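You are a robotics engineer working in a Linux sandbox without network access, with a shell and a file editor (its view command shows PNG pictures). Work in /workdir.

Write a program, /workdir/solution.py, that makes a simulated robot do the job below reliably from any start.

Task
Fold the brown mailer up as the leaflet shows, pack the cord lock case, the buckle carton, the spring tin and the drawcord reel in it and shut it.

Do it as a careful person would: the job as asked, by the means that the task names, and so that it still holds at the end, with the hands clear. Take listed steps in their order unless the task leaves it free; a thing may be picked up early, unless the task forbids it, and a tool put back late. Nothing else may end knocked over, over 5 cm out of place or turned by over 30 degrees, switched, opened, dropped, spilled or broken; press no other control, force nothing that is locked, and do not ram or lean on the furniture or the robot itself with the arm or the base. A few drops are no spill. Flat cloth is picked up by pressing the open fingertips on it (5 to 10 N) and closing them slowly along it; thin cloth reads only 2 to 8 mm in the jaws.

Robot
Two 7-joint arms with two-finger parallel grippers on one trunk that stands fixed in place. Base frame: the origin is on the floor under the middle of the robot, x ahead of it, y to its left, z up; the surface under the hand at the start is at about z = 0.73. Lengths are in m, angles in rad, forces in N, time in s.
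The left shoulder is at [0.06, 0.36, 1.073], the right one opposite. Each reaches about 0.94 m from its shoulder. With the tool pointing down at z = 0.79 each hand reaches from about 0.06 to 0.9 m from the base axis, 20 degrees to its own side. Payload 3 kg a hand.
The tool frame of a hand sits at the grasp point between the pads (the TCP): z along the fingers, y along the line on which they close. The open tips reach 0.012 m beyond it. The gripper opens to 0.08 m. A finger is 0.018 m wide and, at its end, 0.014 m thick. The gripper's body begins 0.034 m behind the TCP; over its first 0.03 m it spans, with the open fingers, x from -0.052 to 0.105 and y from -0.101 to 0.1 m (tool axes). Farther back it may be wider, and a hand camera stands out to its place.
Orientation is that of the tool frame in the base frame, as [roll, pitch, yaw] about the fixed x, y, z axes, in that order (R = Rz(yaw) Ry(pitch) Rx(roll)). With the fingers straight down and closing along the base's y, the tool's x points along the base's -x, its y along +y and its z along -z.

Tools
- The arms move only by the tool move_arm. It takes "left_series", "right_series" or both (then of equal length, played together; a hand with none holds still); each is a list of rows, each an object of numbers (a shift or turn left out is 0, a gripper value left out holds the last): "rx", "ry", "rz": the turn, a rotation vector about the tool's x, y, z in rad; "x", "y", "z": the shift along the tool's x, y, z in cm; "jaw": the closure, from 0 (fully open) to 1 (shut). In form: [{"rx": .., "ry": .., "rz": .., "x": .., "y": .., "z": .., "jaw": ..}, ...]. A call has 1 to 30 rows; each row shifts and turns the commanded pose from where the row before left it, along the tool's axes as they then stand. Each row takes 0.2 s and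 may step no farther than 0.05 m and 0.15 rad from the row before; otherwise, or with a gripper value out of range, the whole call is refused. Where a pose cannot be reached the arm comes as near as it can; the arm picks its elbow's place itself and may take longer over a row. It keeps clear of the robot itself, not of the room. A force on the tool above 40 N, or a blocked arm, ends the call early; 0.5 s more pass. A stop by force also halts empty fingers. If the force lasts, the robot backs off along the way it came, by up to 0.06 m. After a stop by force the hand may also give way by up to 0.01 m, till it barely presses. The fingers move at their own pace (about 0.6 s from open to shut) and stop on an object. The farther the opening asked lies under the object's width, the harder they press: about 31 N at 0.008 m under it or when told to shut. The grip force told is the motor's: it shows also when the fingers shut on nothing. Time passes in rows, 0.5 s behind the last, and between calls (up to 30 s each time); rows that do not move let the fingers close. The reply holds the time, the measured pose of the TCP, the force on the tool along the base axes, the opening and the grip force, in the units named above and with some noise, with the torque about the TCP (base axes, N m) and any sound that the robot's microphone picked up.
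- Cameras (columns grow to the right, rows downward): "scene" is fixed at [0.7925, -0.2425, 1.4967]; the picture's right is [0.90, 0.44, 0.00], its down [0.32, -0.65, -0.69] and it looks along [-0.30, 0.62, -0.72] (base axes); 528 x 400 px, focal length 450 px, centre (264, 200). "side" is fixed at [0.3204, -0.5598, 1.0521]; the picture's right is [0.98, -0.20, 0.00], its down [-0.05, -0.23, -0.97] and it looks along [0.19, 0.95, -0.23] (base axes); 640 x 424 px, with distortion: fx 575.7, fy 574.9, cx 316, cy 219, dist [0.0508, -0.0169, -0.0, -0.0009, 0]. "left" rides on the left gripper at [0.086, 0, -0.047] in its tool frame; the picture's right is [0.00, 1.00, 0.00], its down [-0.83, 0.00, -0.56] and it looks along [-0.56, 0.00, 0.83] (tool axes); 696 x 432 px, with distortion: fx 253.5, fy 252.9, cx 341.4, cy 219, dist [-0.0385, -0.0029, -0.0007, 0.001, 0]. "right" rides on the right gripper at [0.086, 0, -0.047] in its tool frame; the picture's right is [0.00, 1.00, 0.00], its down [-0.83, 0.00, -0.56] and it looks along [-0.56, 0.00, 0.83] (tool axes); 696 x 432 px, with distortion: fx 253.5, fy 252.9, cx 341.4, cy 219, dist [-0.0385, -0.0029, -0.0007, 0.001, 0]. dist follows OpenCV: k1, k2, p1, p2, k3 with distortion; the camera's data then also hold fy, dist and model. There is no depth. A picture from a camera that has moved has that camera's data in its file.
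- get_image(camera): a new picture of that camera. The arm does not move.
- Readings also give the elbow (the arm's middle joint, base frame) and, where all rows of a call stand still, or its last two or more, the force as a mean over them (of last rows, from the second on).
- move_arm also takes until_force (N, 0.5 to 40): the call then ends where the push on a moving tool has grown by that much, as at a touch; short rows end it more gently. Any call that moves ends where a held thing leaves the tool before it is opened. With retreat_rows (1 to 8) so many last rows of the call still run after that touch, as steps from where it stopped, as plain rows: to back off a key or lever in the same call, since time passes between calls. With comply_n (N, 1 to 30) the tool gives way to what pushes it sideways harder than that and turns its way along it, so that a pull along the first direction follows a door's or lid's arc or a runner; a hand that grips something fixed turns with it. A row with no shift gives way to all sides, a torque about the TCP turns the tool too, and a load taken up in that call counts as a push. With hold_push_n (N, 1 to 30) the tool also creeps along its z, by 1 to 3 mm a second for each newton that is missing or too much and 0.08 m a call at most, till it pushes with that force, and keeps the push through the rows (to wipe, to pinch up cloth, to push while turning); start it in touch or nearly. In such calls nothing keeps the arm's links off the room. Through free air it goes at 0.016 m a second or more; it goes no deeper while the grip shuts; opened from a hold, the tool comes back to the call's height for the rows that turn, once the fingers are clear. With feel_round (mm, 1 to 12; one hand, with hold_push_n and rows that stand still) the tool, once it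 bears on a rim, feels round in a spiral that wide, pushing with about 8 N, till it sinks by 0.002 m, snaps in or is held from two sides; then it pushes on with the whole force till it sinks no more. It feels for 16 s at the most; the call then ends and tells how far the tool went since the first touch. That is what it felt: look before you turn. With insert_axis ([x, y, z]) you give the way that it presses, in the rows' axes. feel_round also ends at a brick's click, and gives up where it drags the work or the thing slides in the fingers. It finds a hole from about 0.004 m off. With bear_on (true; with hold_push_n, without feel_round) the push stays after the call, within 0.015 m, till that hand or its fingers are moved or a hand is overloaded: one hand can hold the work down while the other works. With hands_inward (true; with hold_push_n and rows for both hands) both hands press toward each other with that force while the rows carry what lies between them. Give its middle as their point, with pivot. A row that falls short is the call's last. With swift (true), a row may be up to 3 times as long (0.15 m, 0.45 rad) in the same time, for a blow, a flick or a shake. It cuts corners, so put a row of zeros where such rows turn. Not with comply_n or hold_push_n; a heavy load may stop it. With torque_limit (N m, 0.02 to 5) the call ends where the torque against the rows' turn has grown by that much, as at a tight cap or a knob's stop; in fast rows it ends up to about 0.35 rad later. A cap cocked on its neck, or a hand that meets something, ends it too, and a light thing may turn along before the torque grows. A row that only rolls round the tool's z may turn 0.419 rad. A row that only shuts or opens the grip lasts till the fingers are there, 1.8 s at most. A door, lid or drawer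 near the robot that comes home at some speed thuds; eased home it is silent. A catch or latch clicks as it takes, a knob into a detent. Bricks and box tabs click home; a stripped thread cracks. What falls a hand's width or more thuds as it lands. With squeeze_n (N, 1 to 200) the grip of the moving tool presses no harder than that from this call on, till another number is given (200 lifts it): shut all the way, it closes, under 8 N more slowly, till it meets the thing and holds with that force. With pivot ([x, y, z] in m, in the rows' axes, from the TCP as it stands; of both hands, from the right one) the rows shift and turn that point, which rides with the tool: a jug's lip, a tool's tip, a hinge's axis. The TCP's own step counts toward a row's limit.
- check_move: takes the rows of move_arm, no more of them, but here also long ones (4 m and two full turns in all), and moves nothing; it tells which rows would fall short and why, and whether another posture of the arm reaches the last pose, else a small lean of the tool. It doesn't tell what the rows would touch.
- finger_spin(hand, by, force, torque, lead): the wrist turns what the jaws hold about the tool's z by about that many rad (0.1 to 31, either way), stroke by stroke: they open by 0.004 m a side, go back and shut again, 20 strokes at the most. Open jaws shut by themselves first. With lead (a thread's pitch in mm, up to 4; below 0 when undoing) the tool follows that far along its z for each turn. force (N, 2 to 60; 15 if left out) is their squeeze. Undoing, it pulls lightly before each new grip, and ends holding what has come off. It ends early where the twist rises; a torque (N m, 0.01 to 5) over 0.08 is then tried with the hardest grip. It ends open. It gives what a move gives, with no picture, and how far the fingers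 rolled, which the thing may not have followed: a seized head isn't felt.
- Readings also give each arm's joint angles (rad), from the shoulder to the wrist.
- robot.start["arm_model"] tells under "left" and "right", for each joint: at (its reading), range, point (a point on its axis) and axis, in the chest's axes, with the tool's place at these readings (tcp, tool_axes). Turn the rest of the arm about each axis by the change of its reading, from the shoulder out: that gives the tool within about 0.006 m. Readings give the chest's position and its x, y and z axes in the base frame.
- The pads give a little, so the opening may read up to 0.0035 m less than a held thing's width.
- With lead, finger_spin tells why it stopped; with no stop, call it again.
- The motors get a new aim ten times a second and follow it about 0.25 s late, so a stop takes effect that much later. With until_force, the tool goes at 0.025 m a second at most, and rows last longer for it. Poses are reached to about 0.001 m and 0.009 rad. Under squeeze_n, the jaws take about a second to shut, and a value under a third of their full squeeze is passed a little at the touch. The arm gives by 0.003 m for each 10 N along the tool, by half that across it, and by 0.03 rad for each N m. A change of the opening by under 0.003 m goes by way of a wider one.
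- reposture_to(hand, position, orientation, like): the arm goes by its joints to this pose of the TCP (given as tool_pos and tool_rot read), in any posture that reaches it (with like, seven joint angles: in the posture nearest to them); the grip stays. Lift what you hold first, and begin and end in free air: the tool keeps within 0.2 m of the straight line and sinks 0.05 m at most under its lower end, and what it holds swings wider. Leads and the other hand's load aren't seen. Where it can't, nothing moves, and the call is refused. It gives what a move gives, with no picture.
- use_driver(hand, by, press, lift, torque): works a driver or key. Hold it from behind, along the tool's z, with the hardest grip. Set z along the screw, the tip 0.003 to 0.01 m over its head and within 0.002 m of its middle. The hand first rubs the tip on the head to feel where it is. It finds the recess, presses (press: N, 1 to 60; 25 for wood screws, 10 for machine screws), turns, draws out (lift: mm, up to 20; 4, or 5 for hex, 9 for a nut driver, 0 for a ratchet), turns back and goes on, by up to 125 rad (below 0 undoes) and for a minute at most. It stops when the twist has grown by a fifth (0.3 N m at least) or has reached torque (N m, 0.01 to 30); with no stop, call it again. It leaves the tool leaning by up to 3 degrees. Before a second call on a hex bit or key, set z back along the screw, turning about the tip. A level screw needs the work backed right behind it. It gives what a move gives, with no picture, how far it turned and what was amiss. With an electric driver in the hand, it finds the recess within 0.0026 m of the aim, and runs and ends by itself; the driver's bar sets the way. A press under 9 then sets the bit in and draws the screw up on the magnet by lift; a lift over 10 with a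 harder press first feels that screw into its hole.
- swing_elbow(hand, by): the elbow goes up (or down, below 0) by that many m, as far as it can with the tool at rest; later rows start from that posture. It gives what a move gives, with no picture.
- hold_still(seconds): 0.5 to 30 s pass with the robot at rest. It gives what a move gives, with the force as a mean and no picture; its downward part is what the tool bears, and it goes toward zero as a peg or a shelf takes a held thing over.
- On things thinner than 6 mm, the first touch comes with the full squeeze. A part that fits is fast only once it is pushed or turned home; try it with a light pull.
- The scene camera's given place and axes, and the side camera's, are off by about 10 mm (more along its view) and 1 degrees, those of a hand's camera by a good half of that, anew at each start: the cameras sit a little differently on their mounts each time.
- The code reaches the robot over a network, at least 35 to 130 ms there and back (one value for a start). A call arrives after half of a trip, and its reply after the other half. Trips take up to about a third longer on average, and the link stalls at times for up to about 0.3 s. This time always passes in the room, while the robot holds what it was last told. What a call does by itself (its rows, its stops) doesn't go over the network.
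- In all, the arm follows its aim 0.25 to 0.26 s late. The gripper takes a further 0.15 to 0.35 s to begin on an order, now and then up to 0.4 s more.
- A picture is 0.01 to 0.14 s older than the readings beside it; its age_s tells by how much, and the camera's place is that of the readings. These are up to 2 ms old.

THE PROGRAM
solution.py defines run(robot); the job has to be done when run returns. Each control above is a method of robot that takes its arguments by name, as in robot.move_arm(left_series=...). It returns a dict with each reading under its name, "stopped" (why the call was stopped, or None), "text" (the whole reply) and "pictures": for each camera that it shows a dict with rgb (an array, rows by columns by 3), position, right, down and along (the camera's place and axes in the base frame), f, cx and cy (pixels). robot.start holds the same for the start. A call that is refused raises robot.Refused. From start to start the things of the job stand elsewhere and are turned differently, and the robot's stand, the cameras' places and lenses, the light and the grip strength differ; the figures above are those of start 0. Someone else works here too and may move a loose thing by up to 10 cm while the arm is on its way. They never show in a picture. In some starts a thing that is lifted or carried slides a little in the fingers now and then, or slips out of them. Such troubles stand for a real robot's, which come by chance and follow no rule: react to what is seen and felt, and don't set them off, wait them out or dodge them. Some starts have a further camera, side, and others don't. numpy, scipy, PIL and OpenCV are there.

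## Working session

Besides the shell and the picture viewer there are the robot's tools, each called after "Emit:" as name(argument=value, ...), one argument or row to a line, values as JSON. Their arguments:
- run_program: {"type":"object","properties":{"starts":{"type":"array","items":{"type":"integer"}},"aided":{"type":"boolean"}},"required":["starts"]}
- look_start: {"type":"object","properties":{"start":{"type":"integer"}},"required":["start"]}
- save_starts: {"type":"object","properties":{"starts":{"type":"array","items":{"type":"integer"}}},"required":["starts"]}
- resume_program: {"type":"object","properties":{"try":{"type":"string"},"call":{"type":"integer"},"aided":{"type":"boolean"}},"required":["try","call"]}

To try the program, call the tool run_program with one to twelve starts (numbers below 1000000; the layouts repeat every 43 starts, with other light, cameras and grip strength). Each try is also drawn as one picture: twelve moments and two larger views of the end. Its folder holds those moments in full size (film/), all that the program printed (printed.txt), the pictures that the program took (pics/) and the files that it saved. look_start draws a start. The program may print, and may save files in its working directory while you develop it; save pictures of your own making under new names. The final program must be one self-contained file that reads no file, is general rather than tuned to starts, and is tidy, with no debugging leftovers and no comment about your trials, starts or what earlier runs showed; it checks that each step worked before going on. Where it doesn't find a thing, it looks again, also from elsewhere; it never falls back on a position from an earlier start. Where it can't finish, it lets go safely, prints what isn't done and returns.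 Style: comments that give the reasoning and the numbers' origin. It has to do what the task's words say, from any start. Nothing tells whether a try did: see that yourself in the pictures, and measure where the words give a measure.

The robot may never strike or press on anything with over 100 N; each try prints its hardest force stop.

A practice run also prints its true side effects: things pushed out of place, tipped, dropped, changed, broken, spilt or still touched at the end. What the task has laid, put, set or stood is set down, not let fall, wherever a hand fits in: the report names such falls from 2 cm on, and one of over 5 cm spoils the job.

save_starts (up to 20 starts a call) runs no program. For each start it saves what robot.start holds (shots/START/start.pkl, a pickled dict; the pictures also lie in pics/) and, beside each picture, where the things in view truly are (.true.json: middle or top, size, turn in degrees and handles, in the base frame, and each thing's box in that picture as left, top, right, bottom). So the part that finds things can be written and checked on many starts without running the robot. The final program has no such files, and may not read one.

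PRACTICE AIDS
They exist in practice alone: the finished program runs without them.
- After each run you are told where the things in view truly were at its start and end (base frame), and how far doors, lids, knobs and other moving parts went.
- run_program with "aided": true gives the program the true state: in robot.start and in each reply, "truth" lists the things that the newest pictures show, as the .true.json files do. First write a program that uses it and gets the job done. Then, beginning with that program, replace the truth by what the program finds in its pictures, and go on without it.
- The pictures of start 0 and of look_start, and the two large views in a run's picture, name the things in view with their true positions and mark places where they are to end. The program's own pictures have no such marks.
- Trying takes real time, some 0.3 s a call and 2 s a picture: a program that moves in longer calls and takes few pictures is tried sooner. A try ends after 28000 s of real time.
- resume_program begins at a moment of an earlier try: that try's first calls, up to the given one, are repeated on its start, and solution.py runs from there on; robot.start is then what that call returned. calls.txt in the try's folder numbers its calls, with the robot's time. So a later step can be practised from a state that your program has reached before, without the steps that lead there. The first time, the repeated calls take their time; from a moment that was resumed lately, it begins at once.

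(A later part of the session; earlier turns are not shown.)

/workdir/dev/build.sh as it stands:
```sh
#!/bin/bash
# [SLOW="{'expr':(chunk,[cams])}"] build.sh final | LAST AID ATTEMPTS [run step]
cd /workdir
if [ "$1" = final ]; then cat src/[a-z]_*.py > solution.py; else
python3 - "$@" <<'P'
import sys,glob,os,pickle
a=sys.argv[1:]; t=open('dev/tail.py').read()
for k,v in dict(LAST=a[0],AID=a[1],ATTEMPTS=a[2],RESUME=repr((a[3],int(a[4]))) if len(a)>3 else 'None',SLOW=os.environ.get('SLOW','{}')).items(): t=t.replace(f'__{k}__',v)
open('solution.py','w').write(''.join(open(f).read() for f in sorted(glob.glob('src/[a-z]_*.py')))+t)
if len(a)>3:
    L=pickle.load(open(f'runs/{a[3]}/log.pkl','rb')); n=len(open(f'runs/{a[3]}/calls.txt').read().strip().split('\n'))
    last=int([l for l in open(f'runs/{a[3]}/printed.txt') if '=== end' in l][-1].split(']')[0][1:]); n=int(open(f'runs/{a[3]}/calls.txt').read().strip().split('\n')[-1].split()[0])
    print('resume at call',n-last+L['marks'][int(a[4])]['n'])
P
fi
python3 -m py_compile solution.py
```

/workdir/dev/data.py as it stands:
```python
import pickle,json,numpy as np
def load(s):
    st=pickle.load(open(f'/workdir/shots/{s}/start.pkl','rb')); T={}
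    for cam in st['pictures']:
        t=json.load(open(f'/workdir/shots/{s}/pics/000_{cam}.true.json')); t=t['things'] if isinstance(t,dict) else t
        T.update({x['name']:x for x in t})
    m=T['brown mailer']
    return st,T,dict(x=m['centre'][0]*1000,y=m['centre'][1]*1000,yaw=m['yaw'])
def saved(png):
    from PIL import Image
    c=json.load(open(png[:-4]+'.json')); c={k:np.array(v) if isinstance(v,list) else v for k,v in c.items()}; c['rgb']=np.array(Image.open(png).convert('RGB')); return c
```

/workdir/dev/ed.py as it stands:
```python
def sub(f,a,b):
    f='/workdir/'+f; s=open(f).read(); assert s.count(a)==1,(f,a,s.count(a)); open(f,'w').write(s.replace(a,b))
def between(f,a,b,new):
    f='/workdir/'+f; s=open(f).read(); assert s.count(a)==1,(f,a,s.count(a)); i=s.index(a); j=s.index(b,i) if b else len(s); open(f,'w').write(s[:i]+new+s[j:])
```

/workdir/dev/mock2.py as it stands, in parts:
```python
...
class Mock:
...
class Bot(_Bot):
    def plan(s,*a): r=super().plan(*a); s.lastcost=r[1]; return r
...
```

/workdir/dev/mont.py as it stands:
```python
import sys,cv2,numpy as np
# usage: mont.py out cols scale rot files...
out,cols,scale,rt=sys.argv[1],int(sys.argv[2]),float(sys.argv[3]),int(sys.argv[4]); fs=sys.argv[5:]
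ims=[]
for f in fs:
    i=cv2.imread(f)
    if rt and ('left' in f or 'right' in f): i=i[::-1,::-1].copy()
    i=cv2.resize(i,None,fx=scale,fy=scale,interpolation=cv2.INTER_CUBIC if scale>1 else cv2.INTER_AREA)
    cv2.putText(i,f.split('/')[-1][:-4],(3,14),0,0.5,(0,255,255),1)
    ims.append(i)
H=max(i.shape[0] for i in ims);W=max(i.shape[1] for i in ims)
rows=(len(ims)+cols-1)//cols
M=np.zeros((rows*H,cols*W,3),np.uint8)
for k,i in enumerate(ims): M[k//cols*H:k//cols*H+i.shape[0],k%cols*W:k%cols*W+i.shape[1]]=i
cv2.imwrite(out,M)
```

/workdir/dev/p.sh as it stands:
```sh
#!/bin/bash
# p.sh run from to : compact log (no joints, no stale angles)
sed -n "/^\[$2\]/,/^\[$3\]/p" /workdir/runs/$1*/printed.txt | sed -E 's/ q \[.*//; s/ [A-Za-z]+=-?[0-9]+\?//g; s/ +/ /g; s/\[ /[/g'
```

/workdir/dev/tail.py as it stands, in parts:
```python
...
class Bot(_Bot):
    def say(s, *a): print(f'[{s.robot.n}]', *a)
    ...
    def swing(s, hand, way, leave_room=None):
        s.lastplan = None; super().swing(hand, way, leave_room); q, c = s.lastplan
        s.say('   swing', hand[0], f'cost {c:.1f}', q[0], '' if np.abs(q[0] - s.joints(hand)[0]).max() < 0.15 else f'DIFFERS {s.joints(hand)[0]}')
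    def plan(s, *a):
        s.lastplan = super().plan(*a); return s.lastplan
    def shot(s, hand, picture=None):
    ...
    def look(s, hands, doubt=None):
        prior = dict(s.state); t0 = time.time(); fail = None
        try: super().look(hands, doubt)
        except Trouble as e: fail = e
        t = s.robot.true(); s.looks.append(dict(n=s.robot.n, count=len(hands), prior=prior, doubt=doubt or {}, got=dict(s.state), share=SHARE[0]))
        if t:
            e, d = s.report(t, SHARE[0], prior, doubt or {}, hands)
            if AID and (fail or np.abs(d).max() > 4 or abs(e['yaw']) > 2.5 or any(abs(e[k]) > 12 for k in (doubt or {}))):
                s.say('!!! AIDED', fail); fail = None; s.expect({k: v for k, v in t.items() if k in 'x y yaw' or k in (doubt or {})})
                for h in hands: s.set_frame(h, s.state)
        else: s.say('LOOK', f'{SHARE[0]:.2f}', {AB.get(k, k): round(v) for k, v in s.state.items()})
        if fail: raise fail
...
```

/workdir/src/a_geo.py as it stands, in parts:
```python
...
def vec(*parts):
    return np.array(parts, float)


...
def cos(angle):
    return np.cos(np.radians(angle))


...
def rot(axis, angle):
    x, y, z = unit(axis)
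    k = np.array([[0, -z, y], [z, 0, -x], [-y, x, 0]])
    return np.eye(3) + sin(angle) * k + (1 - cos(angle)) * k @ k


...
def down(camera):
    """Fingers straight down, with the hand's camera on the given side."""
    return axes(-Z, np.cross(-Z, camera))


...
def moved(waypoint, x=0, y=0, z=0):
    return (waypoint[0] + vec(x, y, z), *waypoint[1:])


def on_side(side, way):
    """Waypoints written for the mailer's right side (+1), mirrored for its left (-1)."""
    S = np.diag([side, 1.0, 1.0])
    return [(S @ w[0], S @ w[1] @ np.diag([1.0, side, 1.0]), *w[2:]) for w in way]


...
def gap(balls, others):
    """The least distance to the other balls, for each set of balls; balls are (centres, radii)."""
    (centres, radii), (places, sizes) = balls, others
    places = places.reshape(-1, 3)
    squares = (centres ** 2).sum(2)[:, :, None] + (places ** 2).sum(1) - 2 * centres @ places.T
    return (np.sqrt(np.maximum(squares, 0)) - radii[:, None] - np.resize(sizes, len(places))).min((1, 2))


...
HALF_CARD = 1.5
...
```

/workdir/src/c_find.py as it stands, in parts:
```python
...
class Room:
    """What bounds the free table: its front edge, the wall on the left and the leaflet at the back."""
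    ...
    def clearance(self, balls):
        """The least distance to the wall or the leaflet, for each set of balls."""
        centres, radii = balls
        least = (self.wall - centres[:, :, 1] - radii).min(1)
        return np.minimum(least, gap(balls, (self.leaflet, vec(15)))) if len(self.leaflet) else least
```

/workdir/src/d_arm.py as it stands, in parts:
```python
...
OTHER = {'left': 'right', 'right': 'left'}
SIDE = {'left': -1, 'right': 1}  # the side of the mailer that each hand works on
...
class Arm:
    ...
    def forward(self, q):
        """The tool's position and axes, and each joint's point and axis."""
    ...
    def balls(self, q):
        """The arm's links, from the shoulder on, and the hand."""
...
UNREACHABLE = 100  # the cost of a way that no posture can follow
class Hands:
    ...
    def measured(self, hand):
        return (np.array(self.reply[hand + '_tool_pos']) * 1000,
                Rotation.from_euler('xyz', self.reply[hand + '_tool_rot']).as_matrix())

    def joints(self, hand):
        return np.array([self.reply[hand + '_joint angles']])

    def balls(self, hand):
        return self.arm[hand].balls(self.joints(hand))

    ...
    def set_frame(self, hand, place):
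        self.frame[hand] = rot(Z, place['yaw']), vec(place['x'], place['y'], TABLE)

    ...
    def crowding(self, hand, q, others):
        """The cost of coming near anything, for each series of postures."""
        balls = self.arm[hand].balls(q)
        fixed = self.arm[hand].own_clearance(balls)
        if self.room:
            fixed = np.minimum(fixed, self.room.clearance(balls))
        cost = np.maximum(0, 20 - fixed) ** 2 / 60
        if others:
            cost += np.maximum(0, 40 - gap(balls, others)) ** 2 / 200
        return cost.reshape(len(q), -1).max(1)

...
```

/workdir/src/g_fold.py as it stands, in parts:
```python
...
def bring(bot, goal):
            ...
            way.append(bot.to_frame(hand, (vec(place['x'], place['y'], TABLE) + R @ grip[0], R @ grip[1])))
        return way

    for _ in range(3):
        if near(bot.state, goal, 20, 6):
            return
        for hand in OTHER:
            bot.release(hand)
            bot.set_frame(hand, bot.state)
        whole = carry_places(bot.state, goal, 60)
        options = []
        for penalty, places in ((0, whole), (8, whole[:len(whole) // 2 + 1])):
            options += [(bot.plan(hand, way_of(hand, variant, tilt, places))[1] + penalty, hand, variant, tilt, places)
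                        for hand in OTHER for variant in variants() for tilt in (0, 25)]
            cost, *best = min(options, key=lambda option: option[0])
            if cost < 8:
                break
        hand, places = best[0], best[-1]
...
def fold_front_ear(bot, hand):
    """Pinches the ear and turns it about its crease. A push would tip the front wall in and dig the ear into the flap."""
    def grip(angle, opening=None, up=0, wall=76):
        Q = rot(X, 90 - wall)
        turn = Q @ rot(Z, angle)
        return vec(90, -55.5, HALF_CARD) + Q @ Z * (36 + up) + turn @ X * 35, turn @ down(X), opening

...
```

```bash
cd /workdir; tail -4 runs/048_start0/calls.txt; grep -n "^\[2[34]\]" runs/048_start0/printed.txt | cut -c1-250; ls runs/048_start0/film; python3 dev/mont.py /tmp/m.png 2 1.2 0 $(ls runs/048_start0/film/*.png | tail -4)
```

```text
110 227.8 s get_image
111 231.6 s reposture_to
112 233.5 s move_arm
113 234.5 s move_arm
27:[23] NOTE ['hardest press of base, trunk or arm so far: 40 N']
28:[23]     release:868 r [116  86 215] e [ 0.5 -1.3 -0.7] F [-0.2 -0.3  0.7] w 50.4 | F=69? lbe=74? B=75 L=4 M(-2,-2,1) y0 t0 q [ 1.2  0.5 -0.8  2.   1.4  1.1  1.2]
29:[24] NOTE ['hardest press of base, trunk or arm so far: 40 N']
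30:[24]     let_go:877 r [116  86 298] e [ 0.2 -0.9 -0.8] F [-0.2  0.8  0.1] w 50.4 | F=69? lbe=74 B=75 L=4 M(-2,-2,1) y0 t0 q [ 1.3  0.3 -0.9  2.   1.2  1.1  1.4]
32:[24] === end t=234 real 112 F=69? lbe=74 B=75 L=4 M(0,0,1) y0 t0
00_185s.png
01_185s.png
02_196s.png
03_196s.png
04_196s.png
05_208s.png
06_208s.png
07_223s.png
08_223s.png
09_223s.png
10_235s.png
11_235s.png
```

View /tmp/m.png

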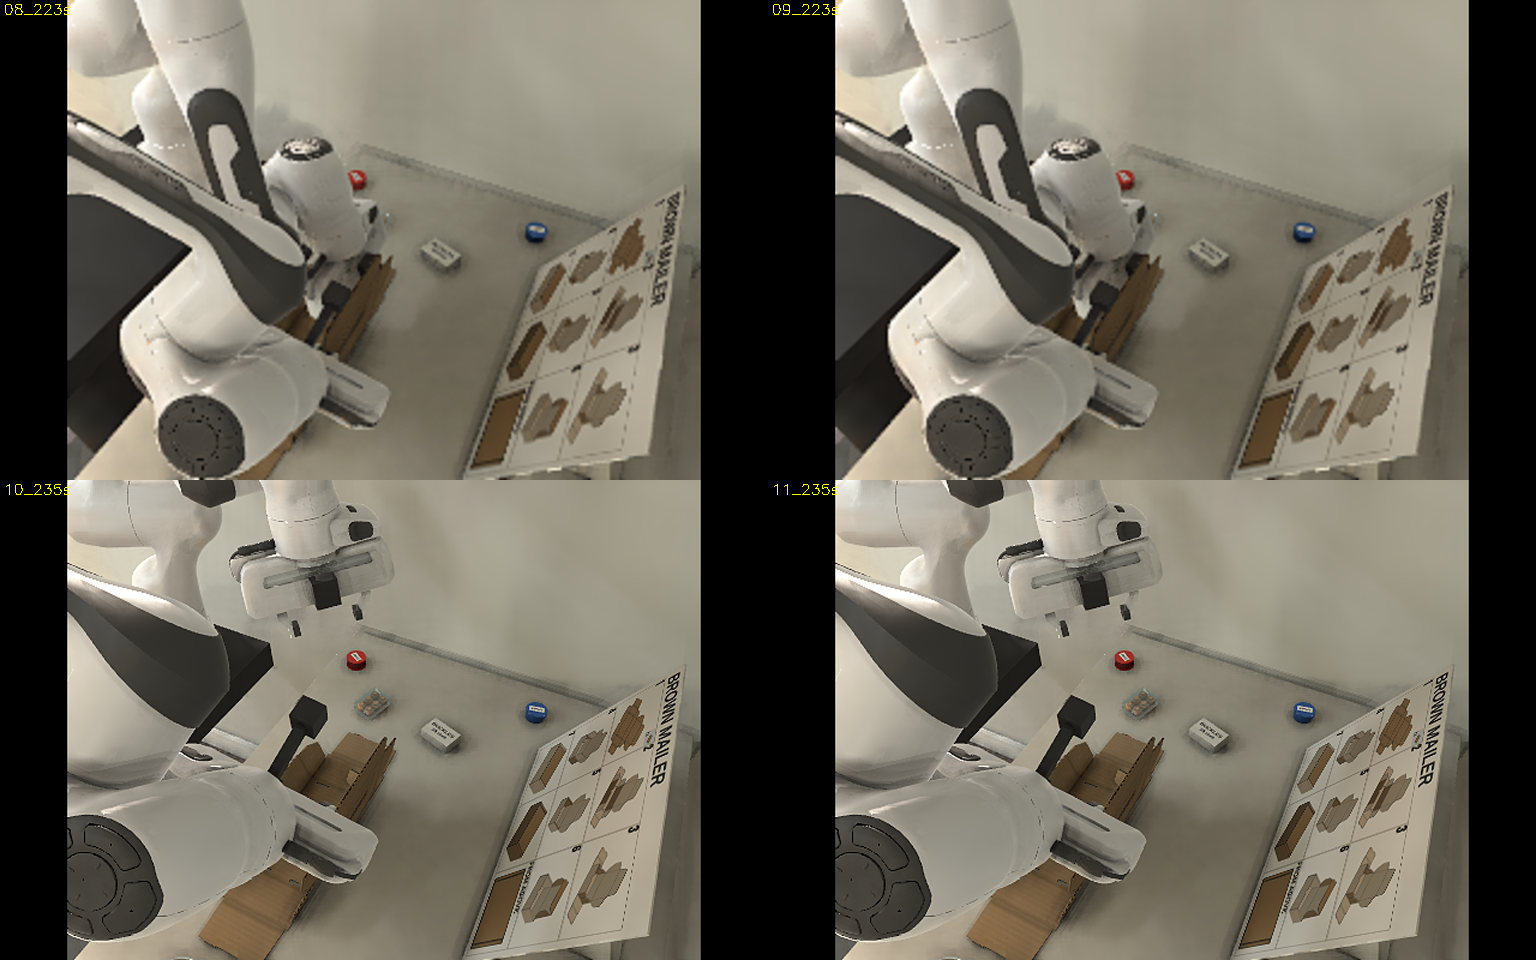

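```bash
cd /workdir/dev; cat > t1.py <<'E'
import sys; sys.argv=sys.argv[:1]
exec(open('mock2.py').read())
import pickle
L=pickle.load(open('/workdir/runs/048_start0/log.pkl','rb')); r=Mock(0); bot=r.bot=Bot(r); m=L['marks'][5]
room=Room.__new__(Room); room.__dict__=m['room']; bot.room=room; bot.state=L['looks'][-1]['got']; bot.high=298
rep=L['taken'][-1]['reply']; bot.reply=rep
for h in OTHER: r.q[h]=np.array([rep[h+'_joint angles']]); r.cmd[h]=bot.aim[h]=bot.measured(h)
bot.holding['right']='lid'; bot.set_frame('left',bot.state)
for wall0,wall in((69,76),(86,84)):
  def grip(angle, opening=None, up=0, wall=wall):
        Q = rot(X, 90 - wall); turn = Q @ rot(Z, angle)
        return vec(90, -55.5, HALF_CARD) + Q @ Z * (36 + up) + turn @ X * 35, turn @ down(X), opening
  for turn in (list,turned_round):
    way=turn(on_side(-1,[grip(0,36,55,wall0),grip(0,36,0,wall0)]+[grip(a) for a in range(0,143,14)]))
    q,c=bot.plan('left',way,bot.balls('right')); B=bot.arm['left'].balls(q)
    print(wall,turn.__name__,round(c,1),q[0],q[-1],room.clearance(B).min().round(),gap(B,bot.balls('right')).min().round(), bot.arm['left'].forward(q[:1])[2][0,3])
E
python3 t1.py
```

```text
76 list 73.9 [ 1.3 -1.  -1.   2.7 -0.8  1.3 -0.6] [ 2.5 -0.6 -2.3  2.5 -1.7  0.4 -2.3] -44.0 57.0 [  74.   602.6 1290.9]
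76 turned_round 120.6 [-0.8 -1.1  1.   2.7  0.9  1.4  1.2] [-1.1 -1.4  1.9  2.6  1.9  1.  -1.4] 215.0 80.0 [ -60.   123.7 1264.1]
84 list 0.8 [ 0.3 -0.5 -0.   2.7 -0.   0.9 -1.3] [-0.   0.4  0.3  2.6 -1.   0.1 -2.8] 159.0 58.0 [  -3.1  382.7 1392.6]
84 turned_round 3.6 [ 2.4  0.8 -2.2  2.6  0.7  1.2  1.3] [ 0.9  0.4 -0.4  2.6  0.9  0.1 -1.1] 215.0 75.0 [ -36.3  178.1 1326.7]
```

```bash
cd /workdir/dev; python3 - <<'E'
from ed import *
g='src/g_fold.py'
between(g,"    def grip(angle, opening=None, up=0, wall=76):","    bot.set_frame(hand, bot.state)\n    turn = min",'''    def grip(angle, opening=None):
        turn = rot(X, 6) @ rot(Z, angle)  # the front wall is kept at 84 degrees, so that the ear rises as it turns
        return vec(90, -55.5, HALF_CARD) + turn @ vec(35, 0, 36), turn @ down(X), opening

    def way(turn):
        rest = bot.state.get(f'{hand} front ear', 0)
        astride = moved(grip(rest, 40), y=4 - 38 * cos(bot.state['front']))
        return turn(on_side(SIDE[hand], [moved(astride, z=55), astride]
                            + [grip(a) for a in [*np.arange(rest, 142, 8), 142, 142, *range(134, 77, -8)]]
                            + [grip(76, 24)] * 3 + [moved(grip(76), z=55)]))

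''')
sub('src/d_arm.py',"        cost = np.maximum(0, 20 - fixed) ** 2 / 60\n","        cost = np.maximum(0, 20 - fixed) ** 2 / 60 + UNREACHABLE * (fixed < -5)\n")
sub('dev/tail.py',"s.lastplan = None; super().swing(hand, way, leave_room); q, c = s.lastplan","s.lastplan = None\n        try: super().swing(hand, way, leave_room)\n        except Exception: s.say('   swing FAILED', hand, s.lastplan and s.lastplan[1], s.joints(hand)); raise\n        q, c = s.lastplan")
sub('dev/tail.py',"any(abs(e[k]) > 12 for k in (doubt or {}))","any(abs(e[k]) > 12 and not ('ear' in k and min(s.state[k], t.get(k, 0)) > 55) for k in (doubt or {}))")
E
cd ..; SLOW="{'fn==\"fold_front_ear\" and n>13':(6,[])}" dev/build.sh 99 1 1 045_start0 5; cd dev; (python3 mock2.py -v 2 3 5 6 10 18 > /tmp/mock_a.txt 2>&1 &)
```

```text
resume at call 89
```

Emit:
resume_program(
  try="045_start0",
  call=89,
  aided=true,
)

```text
start 0: the program ran to its end; ended at 368 s after 100 calls; force stops 0; side effects: none; picture: runs/049_start0/film.png
truly, at the start (base frame, m): brown mailer middle [0.448, 0.131, 0.731], turned -64.0 degrees; cord lock case middle [0.448, 0.426, 0.741], turned 75.0 degrees; brown mailer inside top [0.451, 0.133, 0.733], turned -64.0 degrees; buckle carton middle [0.6, 0.409, 0.74], turned -19.0 degrees; spring tin middle [0.742, 0.546, 0.74], turned 11.0 degrees; drawcord reel middle [0.36, 0.527, 0.74], turned 147.0 degrees; brown mailer right outer wall middle [0.501, 0.021, 0.731], turned to -0.0 degrees (shut 90.0, open 0.0); brown mailer right wall top middle [0.515, -0.008, 0.731], turned to 0.0 degrees (shut 90.0, open 0.0); brown mailer right front ear middle [0.422, -0.008, 0.731], turned to -0.0 degrees (shut 90.0, open 0.0); brown mailer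 right back ear middle [0.572, 0.065, 0.731], turned to 0.0 degrees (shut 90.0, open 0.0); brown mailer right inner wall middle [0.529, -0.037, 0.731], turned to 0.0 degrees (shut 90.0, open 0.0); brown mailer front wall middle [0.372, 0.095, 0.731], turned to 0.0 degrees (shut 90.0, open 0.0); brown mailer back wall middle [0.524, 0.168, 0.731], turned to -0.0 degrees (shut 90.0, open 0.0); brown mailer right lid wing middle [0.644, 0.112, 0.731], turned to 0.0 degrees (shut 90.0, open 0.0); brown mailer lid middle [0.598, 0.204, 0.731], turned to -0.0 degrees (shut 90.0, open 0.0); liner ring middle [0.475, -0.165, 0.75], turned -90.0 degrees
truly, at the end (base frame, m): brown mailer middle [0.478, 0.132, 0.731], turned -90.0 degrees; cord lock case middle [0.448, 0.426, 0.741], turned 75.0 degrees; brown mailer inside top [0.482, 0.132, 0.733], turned -90.0 degrees; buckle carton middle [0.6, 0.409, 0.74], turned -19.0 degrees; spring tin middle [0.742, 0.546, 0.74], turned 11.0 degrees; drawcord reel middle [0.36, 0.527, 0.74], turned 147.0 degrees; brown mailer tuck flap middle [0.573, 0.133, 0.918], turned to 0.6 degrees (shut 90.0, open 0.0); brown mailer left lid wing middle [0.557, 0.236, 0.841], turned to 0.1 degrees (shut 90.0, open 0.0); brown mailer lid middle [0.558, 0.133, 0.841], turned to 3.9 degrees (shut 90.0, open 0.0); brown mailer right inner wall middle [0.479, -0.03, 0.794], turned to 1.3 degrees (shut 90.0, open 0.0); brown mailer right lid wing middle [0.56, 0.03, 0.841], turned to -1.4 degrees (shut 90.0, open 0.0); brown mailer left inner wall middle [0.476, 0.301, 0.786], turned to 1.2 degrees (shut 90.0, open 0.0); brown mailer left back ear middle [0.517, 0.229, 0.764], turned to 73.4 degrees (shut 90.0, open 0.0); brown mailer right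 wall top middle [0.479, -0.007, 0.772], turned to 1.3 degrees (shut 90.0, open 0.0); brown mailer left wall top middle [0.477, 0.276, 0.767], turned to 1.1 degrees (shut 90.0, open 0.0); brown mailer right front ear middle [0.433, 0.034, 0.766], turned to 70.0 degrees (shut 90.0, open 0.0)
truly, parts that move: brown mailer right outer wall turns from 90 (shut) to 0 (open) degrees: -0 at the start, -0.2 to 87.2 on the way, 45.3 at the end; brown mailer right wall top turns from 90 (shut) to 0 (open) degrees: 0 at the start, -0.2 to 9.9 on the way, 1.3 at the end; brown mailer right front ear turns from 90 (shut) to 0 (open) degrees: -0 at the start, -0 to 134.8 on the way, 70 at the end; brown mailer right back ear turns from 90 (shut) to 0 (open) degrees: 0 at the start, 0 to 143.6 on the way, 72.5 at the end; brown mailer right inner wall turns from 90 (shut) to 0 (open) degrees: 0 at the start, 0 to 9.1 on the way, 1.3 at the end; brown mailer front wall turns from 90 (shut) to 0 (open) degrees: 0 at the start, 0 to 84.8 on the way, 70.9 at the end; brown mailer back wall turns from 90 (shut) to 0 (open) degrees: -0 at the start, -0 to 80.2 on the way, 75.3 at the end; brown mailer right lid wing turns from 90 (shut) to 0 (open) degrees: 0 at the start, -1.5 to 1 on the way, -1.4 at the end
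2)
[89]     release:868 l [-116   97  209] e [-0.7  0.3 -0.4] F [0.  0.4 0. ] w 49.9 | F=71? rfe=70? lbe=73 rO=45? lO=35 lfe=70 rbe=72? B=72 L=4 M(0,-7,1) y-0 t0 q [-0.1  0.3  0.1  2.1  0.9  1.1  1.1]
[89] === 7 rolling in the right wall t=352 real 400
[90]     swing:751 l [-117  104  294] e [ 0.7  2.  -0.1] F [-0.6  1.  -0.5] w 49.9 | F=71? rfe=70 lbe=73 rO=45? lO=35? lfe=70? rbe=72? B=72? L=4 M(1,-0,1) y-0 t0 q [-0.1  0.1  0.1  2.1  0.8  1.3  1.2]
[91]    swing l cost 0.5 [ 0.3  0.  -0.1  2.2  0.   0.9  1.9] DIFFERS [0.1 0.  0.1 2.2 0.  0.9 1.9]
[92] LOOK l 1.00 err(-1.6,1.8) 0.3 F64(-7) lfe72(+3) rbe78(+6) rfe74(+4)
[93]     approach:855 l [-123  107  202] e [-0.4  0.2 -0.5] F [-0.3  0.2  0.1] w 59.8 | F=71? rfe=70? lbe=73 rO=45? lO=35 lfe=70 rbe=72? B=72 L=4 M(2,-2,1) y-0 t0 q [-0.1  0.3  0.1  2.1  0.8  1.1  1.1]
[94]     pinch:1251 l [-74  96 153] e [-0.5 -1.   0.6] F [ 0.5  0.5 -0.2] w 59.8 | F=71? rfe=70? lbe=73 rO=45? lO=35 lfe=70 rbe=72? B=72 L=4 M(2,-2,1) y-0 t0 q [-0.1  0.4  0.2  2.2  0.9  1.   1.1]
[95]     pinch:1252 l [-74  96 153] e [-0.1 -1.1  0.9] F [-0.2 -0.3  1. ] w 2.9 | F=71? rfe=70? lbe=73 rO=45? lO=35 lfe=70 rbe=72? B=72 L=5 M(2,-1,1) y-0 t0 q [-0.1  0.4  0.2  2.2  0.9  1.   1.1]
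[96]     hold_lid:1416 l [-74  96 149] e [-0.3  1.4  4.1] F [-0.1  1.9  8.9] w 2.9 | F=71? rfe=70? lbe=73 rO=45? lO=35 lfe=70 rbe=72? B=70 L=8 M(2,-1,2) y-0 t1 q [-0.1  0.4  0.2  2.2  0.9  1.   1.1]
[97]     hold_lid:1417 l [-74  77 153] e [-0.5  1.9  3.9] F [ 0.8  2.8 10.1] w 2.9 | F=71? rfe=70? lbe=73 rO=45? lO=35 lfe=70 rbe=72? B=78 L=5 M(2,-1,2) y-0 t0 q [-0.1  0.3  0.2  2.3  1.   0.9  1. ]
[98]     swing:751 r [216 -28 299] e [ 0.6 -0.2  1.1] F [-0.4  1.   0.1] w 0.0 | F=71? rfe=70? lbe=73 rO=45? lO=35 lfe=70 rbe=72? B=78 L=5 M(2,-1,2) y-0 t0 q [ 0.1 -0.3  0.4  2.5  1.   0.8 -1.8]
[98]    swing FAILED right 129.58594995481786 [[ 0.1 -0.3  0.4  2.5  1.   0.8 -1.8]]
rolling in the right wall: the right arm cannot reach
[99]     release:868 l [-116   83  210] e [-0.  -2.4 -1.5] F [-0.  -0.2 -1.1] w 49.9 | F=71? rfe=70? lbe=73 rO=45? lO=35 lfe=70 rbe=72? B=75 L=4 M(2,-1,1) y-0 t0 q [-0.1  0.2  0.1  2.3  0.9  1.1  1. ]
[100]     let_go:877 l [-116   83  299] e [-1.2 -4.  -1.3] F [ 0.5 -0.  -0.6] w 49.9 | F=71? rfe=70 lbe=73 rO=45? lO=35? lfe=70? rbe=72? B=75? L=4 M(2,-1,1) y-0 t0 q [-0.1  0.   0.1  2.2  0.8  1.2  1.2]
Not done: rolling in the right wall
[100] === end t=368 real 420 F=71? rfe=70 lbe=73 rO=45? lO=35? lfe=70? rbe=72? B=75? L=4 M(2,-1,1) y-0 t0
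```

```bash
cd /workdir; dev/p.sh 049 19 89 | cut -c1-150; cat /tmp/mock_a.txt | cut -c1-220
```

```text
[19] fold_back_ear:1448 l [-188 20 90] e [-1.7 0. 0.1] F [0.7 0.1 0.4] w 79.4 | lbe=74 L=4 M(1,-2,2) y0 t0
[20] fold_ears:1475 l [-188 20 299] e [-0.3 -2.3 -0.5] F [-1. 0.8 0.8] w 79.4 | B=79 L=4 M(1,-2,2) y0 t0
[21] LOOK l 1.00 err(0.3,0.5) -0.0 lbe99(+26)
[22] swing l cost 1.3 [0.7 -0.5 -0.4 2.7 -0.2 1. -1.1] 
[23] LOOK l 1.00 err(-0.7,-0.7) -0.3 
[24] approach:855 l [-125 -69 92] e [0.7 -1. 1.4] F [-0.5 0.6 -0.4] w 39.5 | F=69 lbe=74 L=4 M(1,1,2) y0 t0
[25] pinch:1251 l [-125 -69 37] e [1.1 -0.1 0.1] F [0.2 0.3 0.8] w 39.5 | F=69 lbe=74 L=4 M(1,1,2) y0 t0
[26] pinch:1252 l [-125 -69 37] e [1.1 0.8 1.8] F [0.9 0.6 3.6] w 2.6 | F=83 lbe=74 L=8 M(1,-7,1) y0 t0
[27] fold_front_ear:1467 l [-117 -37 40] e [0. -0. 1.5] F [-3. -4.6 4.2] w 2.5 | F=85 lbe=74 lfe=39 L=7 M(1,-2,1) y-1 t0
[28] fold_front_ear:1467 l [-91 -24 41] e [-0.4 0.1 1.3] F [-2.7 -4. 5.9] w 2.7 | F=85 lbe=74 lfe=87 L=7 M(1,-1,1) y-1 t0
[29] fold_front_ear:1467 l [-65 -35 40] e [-1.4 1.4 1.8] F [-3.1 -0.7 7.6] w 2.5 | F=84 lbe=74 lfe=133 B=76 L=7 M(1,-1,1) y-1 t0
[30] fold_front_ear:1467 l [-78 -27 41] e [-0.1 1. 1.4] F [-0.6 -3. 5.3] w 2.5 | F=84 lbe=74 lfe=109 B=76 L=7 M(1,-1,1) y-1 t0
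[31] fold_front_ear:1467 l [-98 -25 41] e [0.9 1.8 0.4] F [0.4 -0.3 -0.6] w 23.3 | F=71 lbe=74 lfe=70 L=7 M(1,-1,2) y-1 t0
[32] fold_front_ear:1467 l [-98 -25 96] e [0.4 2.2 1.5] F [-0.5 -0.2 0. ] w 23.3 | F=71 lbe=74 lfe=70 L=6 M(1,-2,2) y0 t0
[33] fold_ears:1475 l [-98 -25 299] e [1.4 0.6 0.8] F [-0. 0.4 -1.2] w 23.3 | B=76 L=6 M(1,-3,2) y0 t0
[34] LOOK l 1.00 err(0.4,0.2) -0.3 lfe71(+2)
[35] swing l cost 0.6 [0. -0.4 -0.1 2.6 -0. 0.9 -1.6] 
[36] LOOK l 1.00 err(-0.8,0.4) -0.2 lfe73(+3)
[37] approach:855 l [-250 -15 135] e [-1. 1.1 -1.6] F [0.4 -0.7 0.7] w 0.1 | lfe=70 B=76 L=6 M(1,-0,2) y0 t0
[38] raise_flap:1508 r [74 109 235] e [-0.3 -0.8 -0.5] F [0.3 -0.4 -0.3] w 2.8 | lbe=73 lfe=70 B=67 M(-3,-2,85) y0 t1
[39] raise_flap:1510 l [-222 -15 65] e [0.3 0.5 -0.5] F [-0.4 0.5 0.4] w 0.1 | lbe=73 lfe=70 B=67 M(-0,2,85) y0 t1
[40] raise_flap:1511 r [74 88 152] e [0.6 0.1 2.8] F [1. 1. 5.4] w 2.7 | lbe=73 lI=9 lP=10 lO=27 lfe=70 L=4 M(-1,-5,4) y0 t3
[40] raise_flap:1511 l [-194 -15 66] e [-0.4 -0.1 -0.3] F [-1.4 -0.8 -0.8] w 0.1 | lbe=73 lI=9 lP=10 lO=27 lfe=70 L=4 M(2,-1,4) y0 t3
[41] raise_flap:1516 l [-103 -28 104] e [0.9 0.5 0.5] F [-0.6 1.1 0.4] w 0.1 | lbe=88 lI=6 lP=7 lO=87 lfe=88 L=5 M(3,-4,1) y1 t0
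[43] raise_flap:1518 l [-214 -28 72] e [-0.6 0.3 1.6] F [0.7 0.4 1. ] w 0.1 | lbe=74 lO=45 lfe=70 B=72 L=6 M(3,-4,2) y0 t0
[44] raise_flap:1519 l [-214 -28 297] e [0.7 0.2 0.5] F [-0.3 0.9 -0.2] w 0.1 | B=72 L=6 M(2,-4,2) y0 t0
[45] LOOK l 0.99 err(0.5,-0.7) 0.1 F66(-4) lfe74(+5) lO47(+2)
[46] release:868 r [116 97 209] e [-0.7 -1.2 1.2] F [-0.5 -0.8 -0.7] w 50.1 | B=71 L=4 M(-1,-7,1) y0 t0
[46] === 6 folding in the right ears t=270 real 223
[47] swing l cost 1.1 [0.3 0. -0.1 2.2 0. 1. 1.9] DIFFERS [0.1 0. 0.1 2.2 0. 1. 1.9]
[48] LOOK l 0.99 err(-1.4,1.5) 0.4 F63(-8) lbe76(+3) lfe73(+3)
[49] approach:855 l [-123 105 202] e [0.9 -0.7 -0.8] F [-0.3 -0.7 0.1] w 59.8 | lbe=74 lO=45 B=71 L=4 M(1,-1,1) y-0 t0
[50] pinch:1251 l [-74 95 154] e [0.7 -0.7 0.1] F [-0.2 0.7 0.3] w 59.8 | lbe=74 lO=45 lfe=70 B=71 L=4 M(1,-1,1) y-0 t0
[51] pinch:1252 l [-74 95 154] e [0.6 -0.7 0.4] F [1.2 -0.5 1.5] w 2.6 | lbe=74 lO=45 lfe=70 B=72 L=5 M(1,-1,1) y-0 t0
[52] hold_lid:1416 l [-74 95 150] e [0.6 1.5 3.7] F [0.4 1.4 9. ] w 2.6 | lbe=74 lO=45 B=70 L=8 M(1,-1,2) y-0 t0
[53] hold_lid:1417 l [-74 77 153] e [-0.1 2. 3.8] F [0.9 2.9 7.6] w 2.6 | lbe=74 lO=43 lfe=70 B=78 L=4 M(1,-0,2) y1 t0
[54] swing:751 r [120 102 299] e [-1.5 -0.8 2.1] F [-0.6 0.3 0.4] w 50.1 | lbe=74 lO=43 lfe=70 B=78 L=4 M(1,-0,2) y1 t0
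[55] swing r cost 1.1 [0.8 0.1 -0.2 2.1 0. 1. -1. ] 
[56] LOOK r 1.00 err(0.9,0.4) -0.3 F66(-4) lfe74(+4)
[57] approach:855 r [182 46 70] e [0.3 -0.1 0.1] F [-0.2 -0.4 -0.2] w 44.1 | lbe=74 L=4 M(-1,-0,2) y0 t0
[58] fold_back_ear:1448 r [137 46 40] e [-0.8 1.1 0.3] F [0.8 0.3 0.3] w 44.1 | lbe=74 L=4 M(-1,-0,2) y0 t0
[59] fold_back_ear:1448 r [97 6 40] e [1.8 0.9 -0. ] F [0.7 0.5 -0.9] w 25.9 | rbe=73 B=78 L=4 M(-2,-1,2) y-1 t0
[60] fold_back_ear:1448 r [207 49 42] e [-1.2 0.7 0.7] F [-0.1 0. 0.7] w 79.7 | lbe=74 rbe=35 L=5 M(-2,-1,1) y-1 t0
[61] fold_back_ear:1448 r [112 25 42] e [-0.1 -0.8 0.2] F [0.9 -0.4 -0.5] w 79.2 | rbe=144 B=77 L=5 M(-2,-1,2) y-1 t0
[62] fold_back_ear:1448 r [188 20 90] e [0.4 1.4 1. ] F [-0.1 -0.1 -0.1] w 79.4 | lbe=74 rbe=72 L=5 M(-2,-1,1) y-1 t0
[63] fold_ears:1475 r [188 20 298] e [1. -0.2 -0.8] F [-0.1 0.3 0.5] w 79.4 | lbe=74 lO=42 lfe=70 B=77 L=5 M(-2,-1,1) y-1 t0
[64] LOOK r 0.95 err(1.5,1.3) 0.5 F66(-4) lfe74(+4) lO39(-3) rbe116(+44)
[65] swing r cost 0.6 [1.2 -0.1 -0.4 2.3 -0. 0.9 -0.8] 
[66] LOOK r 0.93 err(1.3,-0.3) 0.6 F66(-4) lbe70(-3) lfe75(+5)
[67] approach:855 r [125 -71 92] e [1.1 0.2 -0.7] F [0.4 0.6 0.6] w 39.7 | F=66 lbe=74 rbe=72 L=5 M(-1,0,2) y0 t0
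[68] pinch:1251 r [125 -71 37] e [1. 0.2 -0.8] F [-0.1 0. 0.7] w 39.7 | F=66 lbe=74 rbe=72 L=5 M(-1,0,2) y0 t0
[69] pinch:1252 r [125 -71 37] e [0.2 1. 1.3] F [-0.8 1.3 4.1] w 2.7 | F=83 lbe=74 rbe=72 L=10 M(-1,-9,1) y-1 t0
[70] fold_front_ear:1467 r [117 -37 40] e [0.1 -0.5 1.5] F [0.1 -2.5 4. ] w 2.7 | F=84 rfe=40 lbe=74 rbe=72 L=8 M(-2,-3,1) y0 t0
[71] fold_front_ear:1467 r [91 -24 41] e [-0.5 0.5 1.7] F [0.4 -1.8 5.3] w 2.6 | F=84 rfe=87 rbe=72 L=8 M(-1,-3,1) y0 t0
[72] fold_front_ear:1467 r [65 -35 40] e [-0.7 0.9 1.4] F [-0.9 -1.5 3.1] w 2.6 | F=84 rfe=135 lbe=74 rbe=72 B=74 L=8 M(-0,-3,1) y0 t0
[73] fold_front_ear:1467 r [78 -27 41] e [-0.4 1. 1.6] F [1.4 -0.4 6. ] w 2.9 | F=83 rfe=109 rbe=72 B=74 L=8 M(-0,-3,1) y1 t0
[74] fold_front_ear:1467 r [98 -25 41] e [0.2 1.1 -0.3] F [0.6 -0.1 0.6] w 23.8 | F=71 rfe=70 rbe=72 L=8 M(-1,-4,2) y0 t0
[75] fold_front_ear:1467 r [98 -25 96] e [0.6 1.4 -0.9] F [0.2 0.5 0. ] w 23.8 | F=71 rfe=70 rbe=72 L=8 M(-1,-4,2) y0 t0
[76] fold_ears:1475 r [98 -25 298] e [2. 0.6 1.8] F [0.2 0.1 -0.4] w 23.8 | lbe=74 lO=35 lfe=70 B=74 L=8 M(-1,-4,1) y0 t0
[77] LOOK r 0.97 err(1.2,0.1) -0.1 lfe75(+5) rbe77(+4) rfe73(+3)
[78] swing r cost 1.2 [0.1 -0.2 0.4 2.4 0.1 0.9 -1.1] 
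[79] LOOK r 1.00 err(0.4,-0.2) -0.4 lfe75(+5) rbe77(+5) rfe73(+3)
[80] approach:855 r [250 -15 135] e [0.6 -1.3 -0.5] F [0.6 -0.6 1.1] w 0.0 | lbe=74 B=74 L=8 M(-0,0,1) y0 t0
[81] raise_flap:1508 l [-74 109 235] e [-0.8 -1.2 0.9] F [-0.4 -0.2 -0.6] w 2.6 | rfe=70 lbe=73 B=67 M(1,-2,87) y1 t1
[82] raise_flap:1510 r [222 -15 65] e [-0.1 -0.7 -0.7] F [-0.1 -0.6 1. ] w 0.0 | rfe=70 lbe=73 B=67 M(1,5,86) y0 t1
[83] raise_flap:1511 l [-74 88 152] e [-0. 0.6 3.1] F [0.4 2.5 5.2] w 2.6 | rfe=70 lbe=73 rO=28 rP=10 rI=9 rbe=72 L=3 M(0,-2,2) y-0 t1
[83] raise_flap:1511 r [194 -15 66] e [0.9 -0.1 -1.2] F [0.8 -0.6 0.1] w 0.0 | rfe=70 lbe=73 rO=28 rP=10 rI=9 rbe=72 L=3 M(-0,4,2) y-1 t1
[84] raise_flap:1516 r [103 -28 104] e [0.6 0.1 0. ] F [0.9 -0.1 0.6] w 0.0 | rfe=88 lbe=73 rO=87 rP=7 rI=6 rbe=88 L=5 M(-2,-1,2) y-2 t0
[86] raise_flap:1518 r [214 -28 72] e [1. 0.9 0.2] F [0.5 -0. -0.9] w 0.0 | rfe=70 lbe=73 rO=45 rbe=72 L=5 M(-1,-1,2) y-1 t0
[87] raise_flap:1519 r [214 -28 297] e [0.3 -1.4 2.2] F [0.1 -0.3 0.8] w 0.0 | lbe=73 lO=35 lfe=70 B=72 L=6 M(-0,-1,1) y-1 t0
[88] LOOK r 0.98 err(-0.8,0.2) 0.1 F67(-4) lfe75(+5) rbe78(+6) rfe74(+4) rO47(+2)
[89] release:868 l [-116 97 209] e [-0.7 0.3 -0.4] F [0. 0.4 0. ] w 49.9 | lbe=73 lO=35 lfe=70 B=72 L=4 M(0,-7,1) y-0 t0
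0 finding the things sim 18 cpu 5.7 cost 11.6 gap 115 room 16 slack 0.04 jump 0.00
1 making room sim 15 cpu 1.6 cost 1.0 gap 413 room 20 slack 0.48 jump 0.19
      ('raise_front', 1220, 'arm') (-13, (7, 28), array([0.1, 0.9, 0.4, 1.8, 0.2, 0.6, 1.2]), array([-0.2,  0.5,  1. ,  2.3, -0.7,  1. , -1. ]))
      ('raise_front', 1221, 'arm') (-2, (7, 7), array([0.1, 0.9, 0.4, 1.8, 0.2, 0.6, 1.2]), array([-0.1,  1. ,  0.9,  2.1, -1.3,  0.8, -0.6]))
      ('raise_front', 1222, 'arm') (-3, (7, 7), array([0.1, 0.9, 0.4, 1.8, 0.2, 0.6, 1.2]), array([-0.1,  1. ,  0.9,  2.1, -1.3,  0.8, -0.7]))
      ('raise_front', 1228, 'arm') (-4, (7, 7), array([0.1, 0.9, 0.4, 1.8, 0.2, 0.6, 1.2]), array([-0.1,  1. ,  0.9,  2.1, -1.3,  0.8, -0.7]))
      ('raise_front', 1231, 'arm') (-1, (7, 7), array([0.1, 0.9, 0.4, 1.8, 0.2, 0.6, 1.2]), array([-0.1,  1. ,  0.9,  2.1, -1.3,  0.8, -0.6]))
2 raising the front wall sim 39 cpu 3.3 cost 14.5 gap -13 room 74 slack 0.45 jump 0.11
3 bending the back crease sim 50 cpu 2.9 cost 3.9 gap 33 room 40 slack 0.27 jump 0.43
4 raising the back wall sim 42 cpu 0.8 cost 1.2 gap 34 room 86 slack 0.33 jump 0.35
5 folding in the left ears sim 73 cpu 2.4 cost 4.6 gap 54 room 40 slack 0.27 jump 0.58
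6 folding in the right ears sim 69 cpu 2.3 cost 2.5 gap 54 room 72 slack 0.27 jump 0.38
7 rolling in the right wall sim 35 cpu 0.9 cost 7.5 gap 30 room 121 slack 0.40 jump 0.36
8 rolling in the left wall sim 47 cpu 0.8 cost 5.2 gap 11 room 78 slack 0.27 jump 0.37
9 packing the spring tin sim 23 cpu 1.7 cost 0.3 gap 189 room 24 slack 0.27 jump 0.19
10 packing the cord lock case sim 21 cpu 1.0 cost 0.2 gap 189 room 115 slack 0.27 jump 0.11
11 packing the buckle carton sim 22 cpu 1.1 cost 0.2 gap 230 room 41 slack 0.27 jump 0.11
12 packing the drawcord reel sim 18 cpu 1.8 cost 0.2 gap 230 room 77 slack 0.27 jump 0.13
13 bending the tuck sim 26 cpu 0.9 cost 4.1 gap 148 room 7 slack 0.17 jump 0.25
14 bending the left wing sim 17 cpu 0.4 cost 0.6 gap 155 room 7 slack 0.25 jump 0.19
15 bending the right wing sim 29 cpu 0.7 cost 1.3 gap 155 room 28 slack 0.25 jump 0.21
16 shutting the lid sim 43 cpu 1.1 cost 1.7 gap 67 room 23 slack 0.33 jump 0.18
2 X425/505 Y36 sim 586 cpu 29 [s]  2:c15g-13
0 finding the things sim 18 cpu 5.2 cost 5.0 gap 34 room 100 slack 0.15 jump 0.00
1 making room sim 14 cpu 1.6 cost 0.4 gap 416 room 100 slack 0.47 jump 0.11
2 raising the front wall sim 39 cpu 2.4 cost 0.9 gap 35 room 57 slack 0.63 jump 0.25
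[('<module>', 64), ('tip_up_base', 1326), ('bring', 1308), ('rise', 700), ('go', 688), ('together', 666)] {'left': array([[ 2.9,  0.3, -2.6,  2.7,  2.9, -0.4, -1. ]]), 'right': array([[ 0. , -1. ,  0. ,  2.8,  0. ,  1.4,
3 X420/490 Y188 sim 93 cpu 11 [c]  !!3 the left hand fell short
0 finding the things sim 18 cpu 4.9 cost 3.2 gap 107 room 32 slack 0.22 jump 0.00
1 making room sim 28 cpu 3.7 cost 5.9 gap 365 room 39 slack 0.08 jump 0.21
[('<module>', 64), ('raise_front', 1235), ('rise', 700), ('go', 688), ('together', 666)] {'left': array([[ 0.5,  0.6,  0. ,  2.2,  0.5,  0.7, -2.7]]), 'right': array([[ 2.9,  0.4, -1.7,  2.7,  0.5,  0.2,  0.4]])}
5 X379/490 Y134 sim 82 cpu 13 [sd]  !!2 the right hand fell short
0 finding the things sim 18 cpu 4.7 cost 3.0 gap 111 room 84 slack 0.21 jump 0.00
1 making room sim 15 cpu 2.4 cost 0.9 gap 420 room 15 slack 0.33 jump 0.13
2 raising the front wall sim 39 cpu 2.4 cost 0.7 gap 30 room 15 slack 0.36 jump 0.20
      ('pinch', 1249, 'arm') (-39, (13, 33), array([-0.3, -0.9,  0. ,  2.7,  0. ,  1.3, -0.3]), array([ 1.1,  1.1,  0.2,  1. , -0.6,  1.3, -1.9]))
3 bending the back crease sim 52 cpu 3.3 cost 29.2 gap -39 room 80 slack 0.28 jump 0.85
4 raising the back wall sim 42 cpu 0.7 cost 0.7 gap 40 room 43 slack 0.43 jump 0.32
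5 folding in the left ears sim 73 cpu 2.5 cost 14.9 gap 54 room 55 slack 0.00 jump 0.98
6 folding in the right ears sim 69 cpu 2.4 cost 1.3 gap 54 room 113 slack 0.26 jump 0.35
[('<module>', 64), ('roll_right', 1595), ('approach', 850), ('swing', 754)] {'left': array([[-0.1,  0.4,  0.2,  2.2,  0.9,  1. ,  1.1]]), 'right': array([[ 0. , -0.2,  0.5,  2.5,  1. ,  0.8, -1.8]])}
6 X407/490 Y136 sim 308 cpu 19 [b]  3:c29g-39j0.9 5:c15s0.00j1.0 !!7 the right arm cannot reach
0 finding the things sim 18 cpu 4.7 cost 3.0 gap 70 room 49 slack 0.11 jump 0.00
1 making room sim 0 cpu 0.1 cost 0.0 gap 999 room 999 slack 9.00 jump 0.00
[('<module>', 64), ('raise_front', 1235), ('rise', 700), ('go', 688), ('together', 666)] {'left': array([[ 2.9,  1.1, -1.7,  2.9,  1. ,  0.8,  0.7]]), 'right': array([[ 0.6,  0.8,  0.3,  1.7,  0. ,  1. , -2.6]])}
10 X389/490 Y32 sim 54 cpu 8 []  !!2 the left hand fell short
0 finding the things sim 18 cpu 3.7 cost 3.5 gap 101 room 32 slack 0.10 jump 0.00
[('<module>', 64), ('make_room', 1115), ('shift_item', 58), ('shift_item', 1093), ('pick', 1024), ('swing', 754)] {'left': array([[ 0. , -0.6,  0.1,  2.8,  0. ,  1. ,  0. ]]), 'right': array([[ 0.4, -0.7,  0. ,  2.8,  0.
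18 X401/490 Y24 sim 18 cpu 5 [s]  !!1 the left arm cannot reach
```

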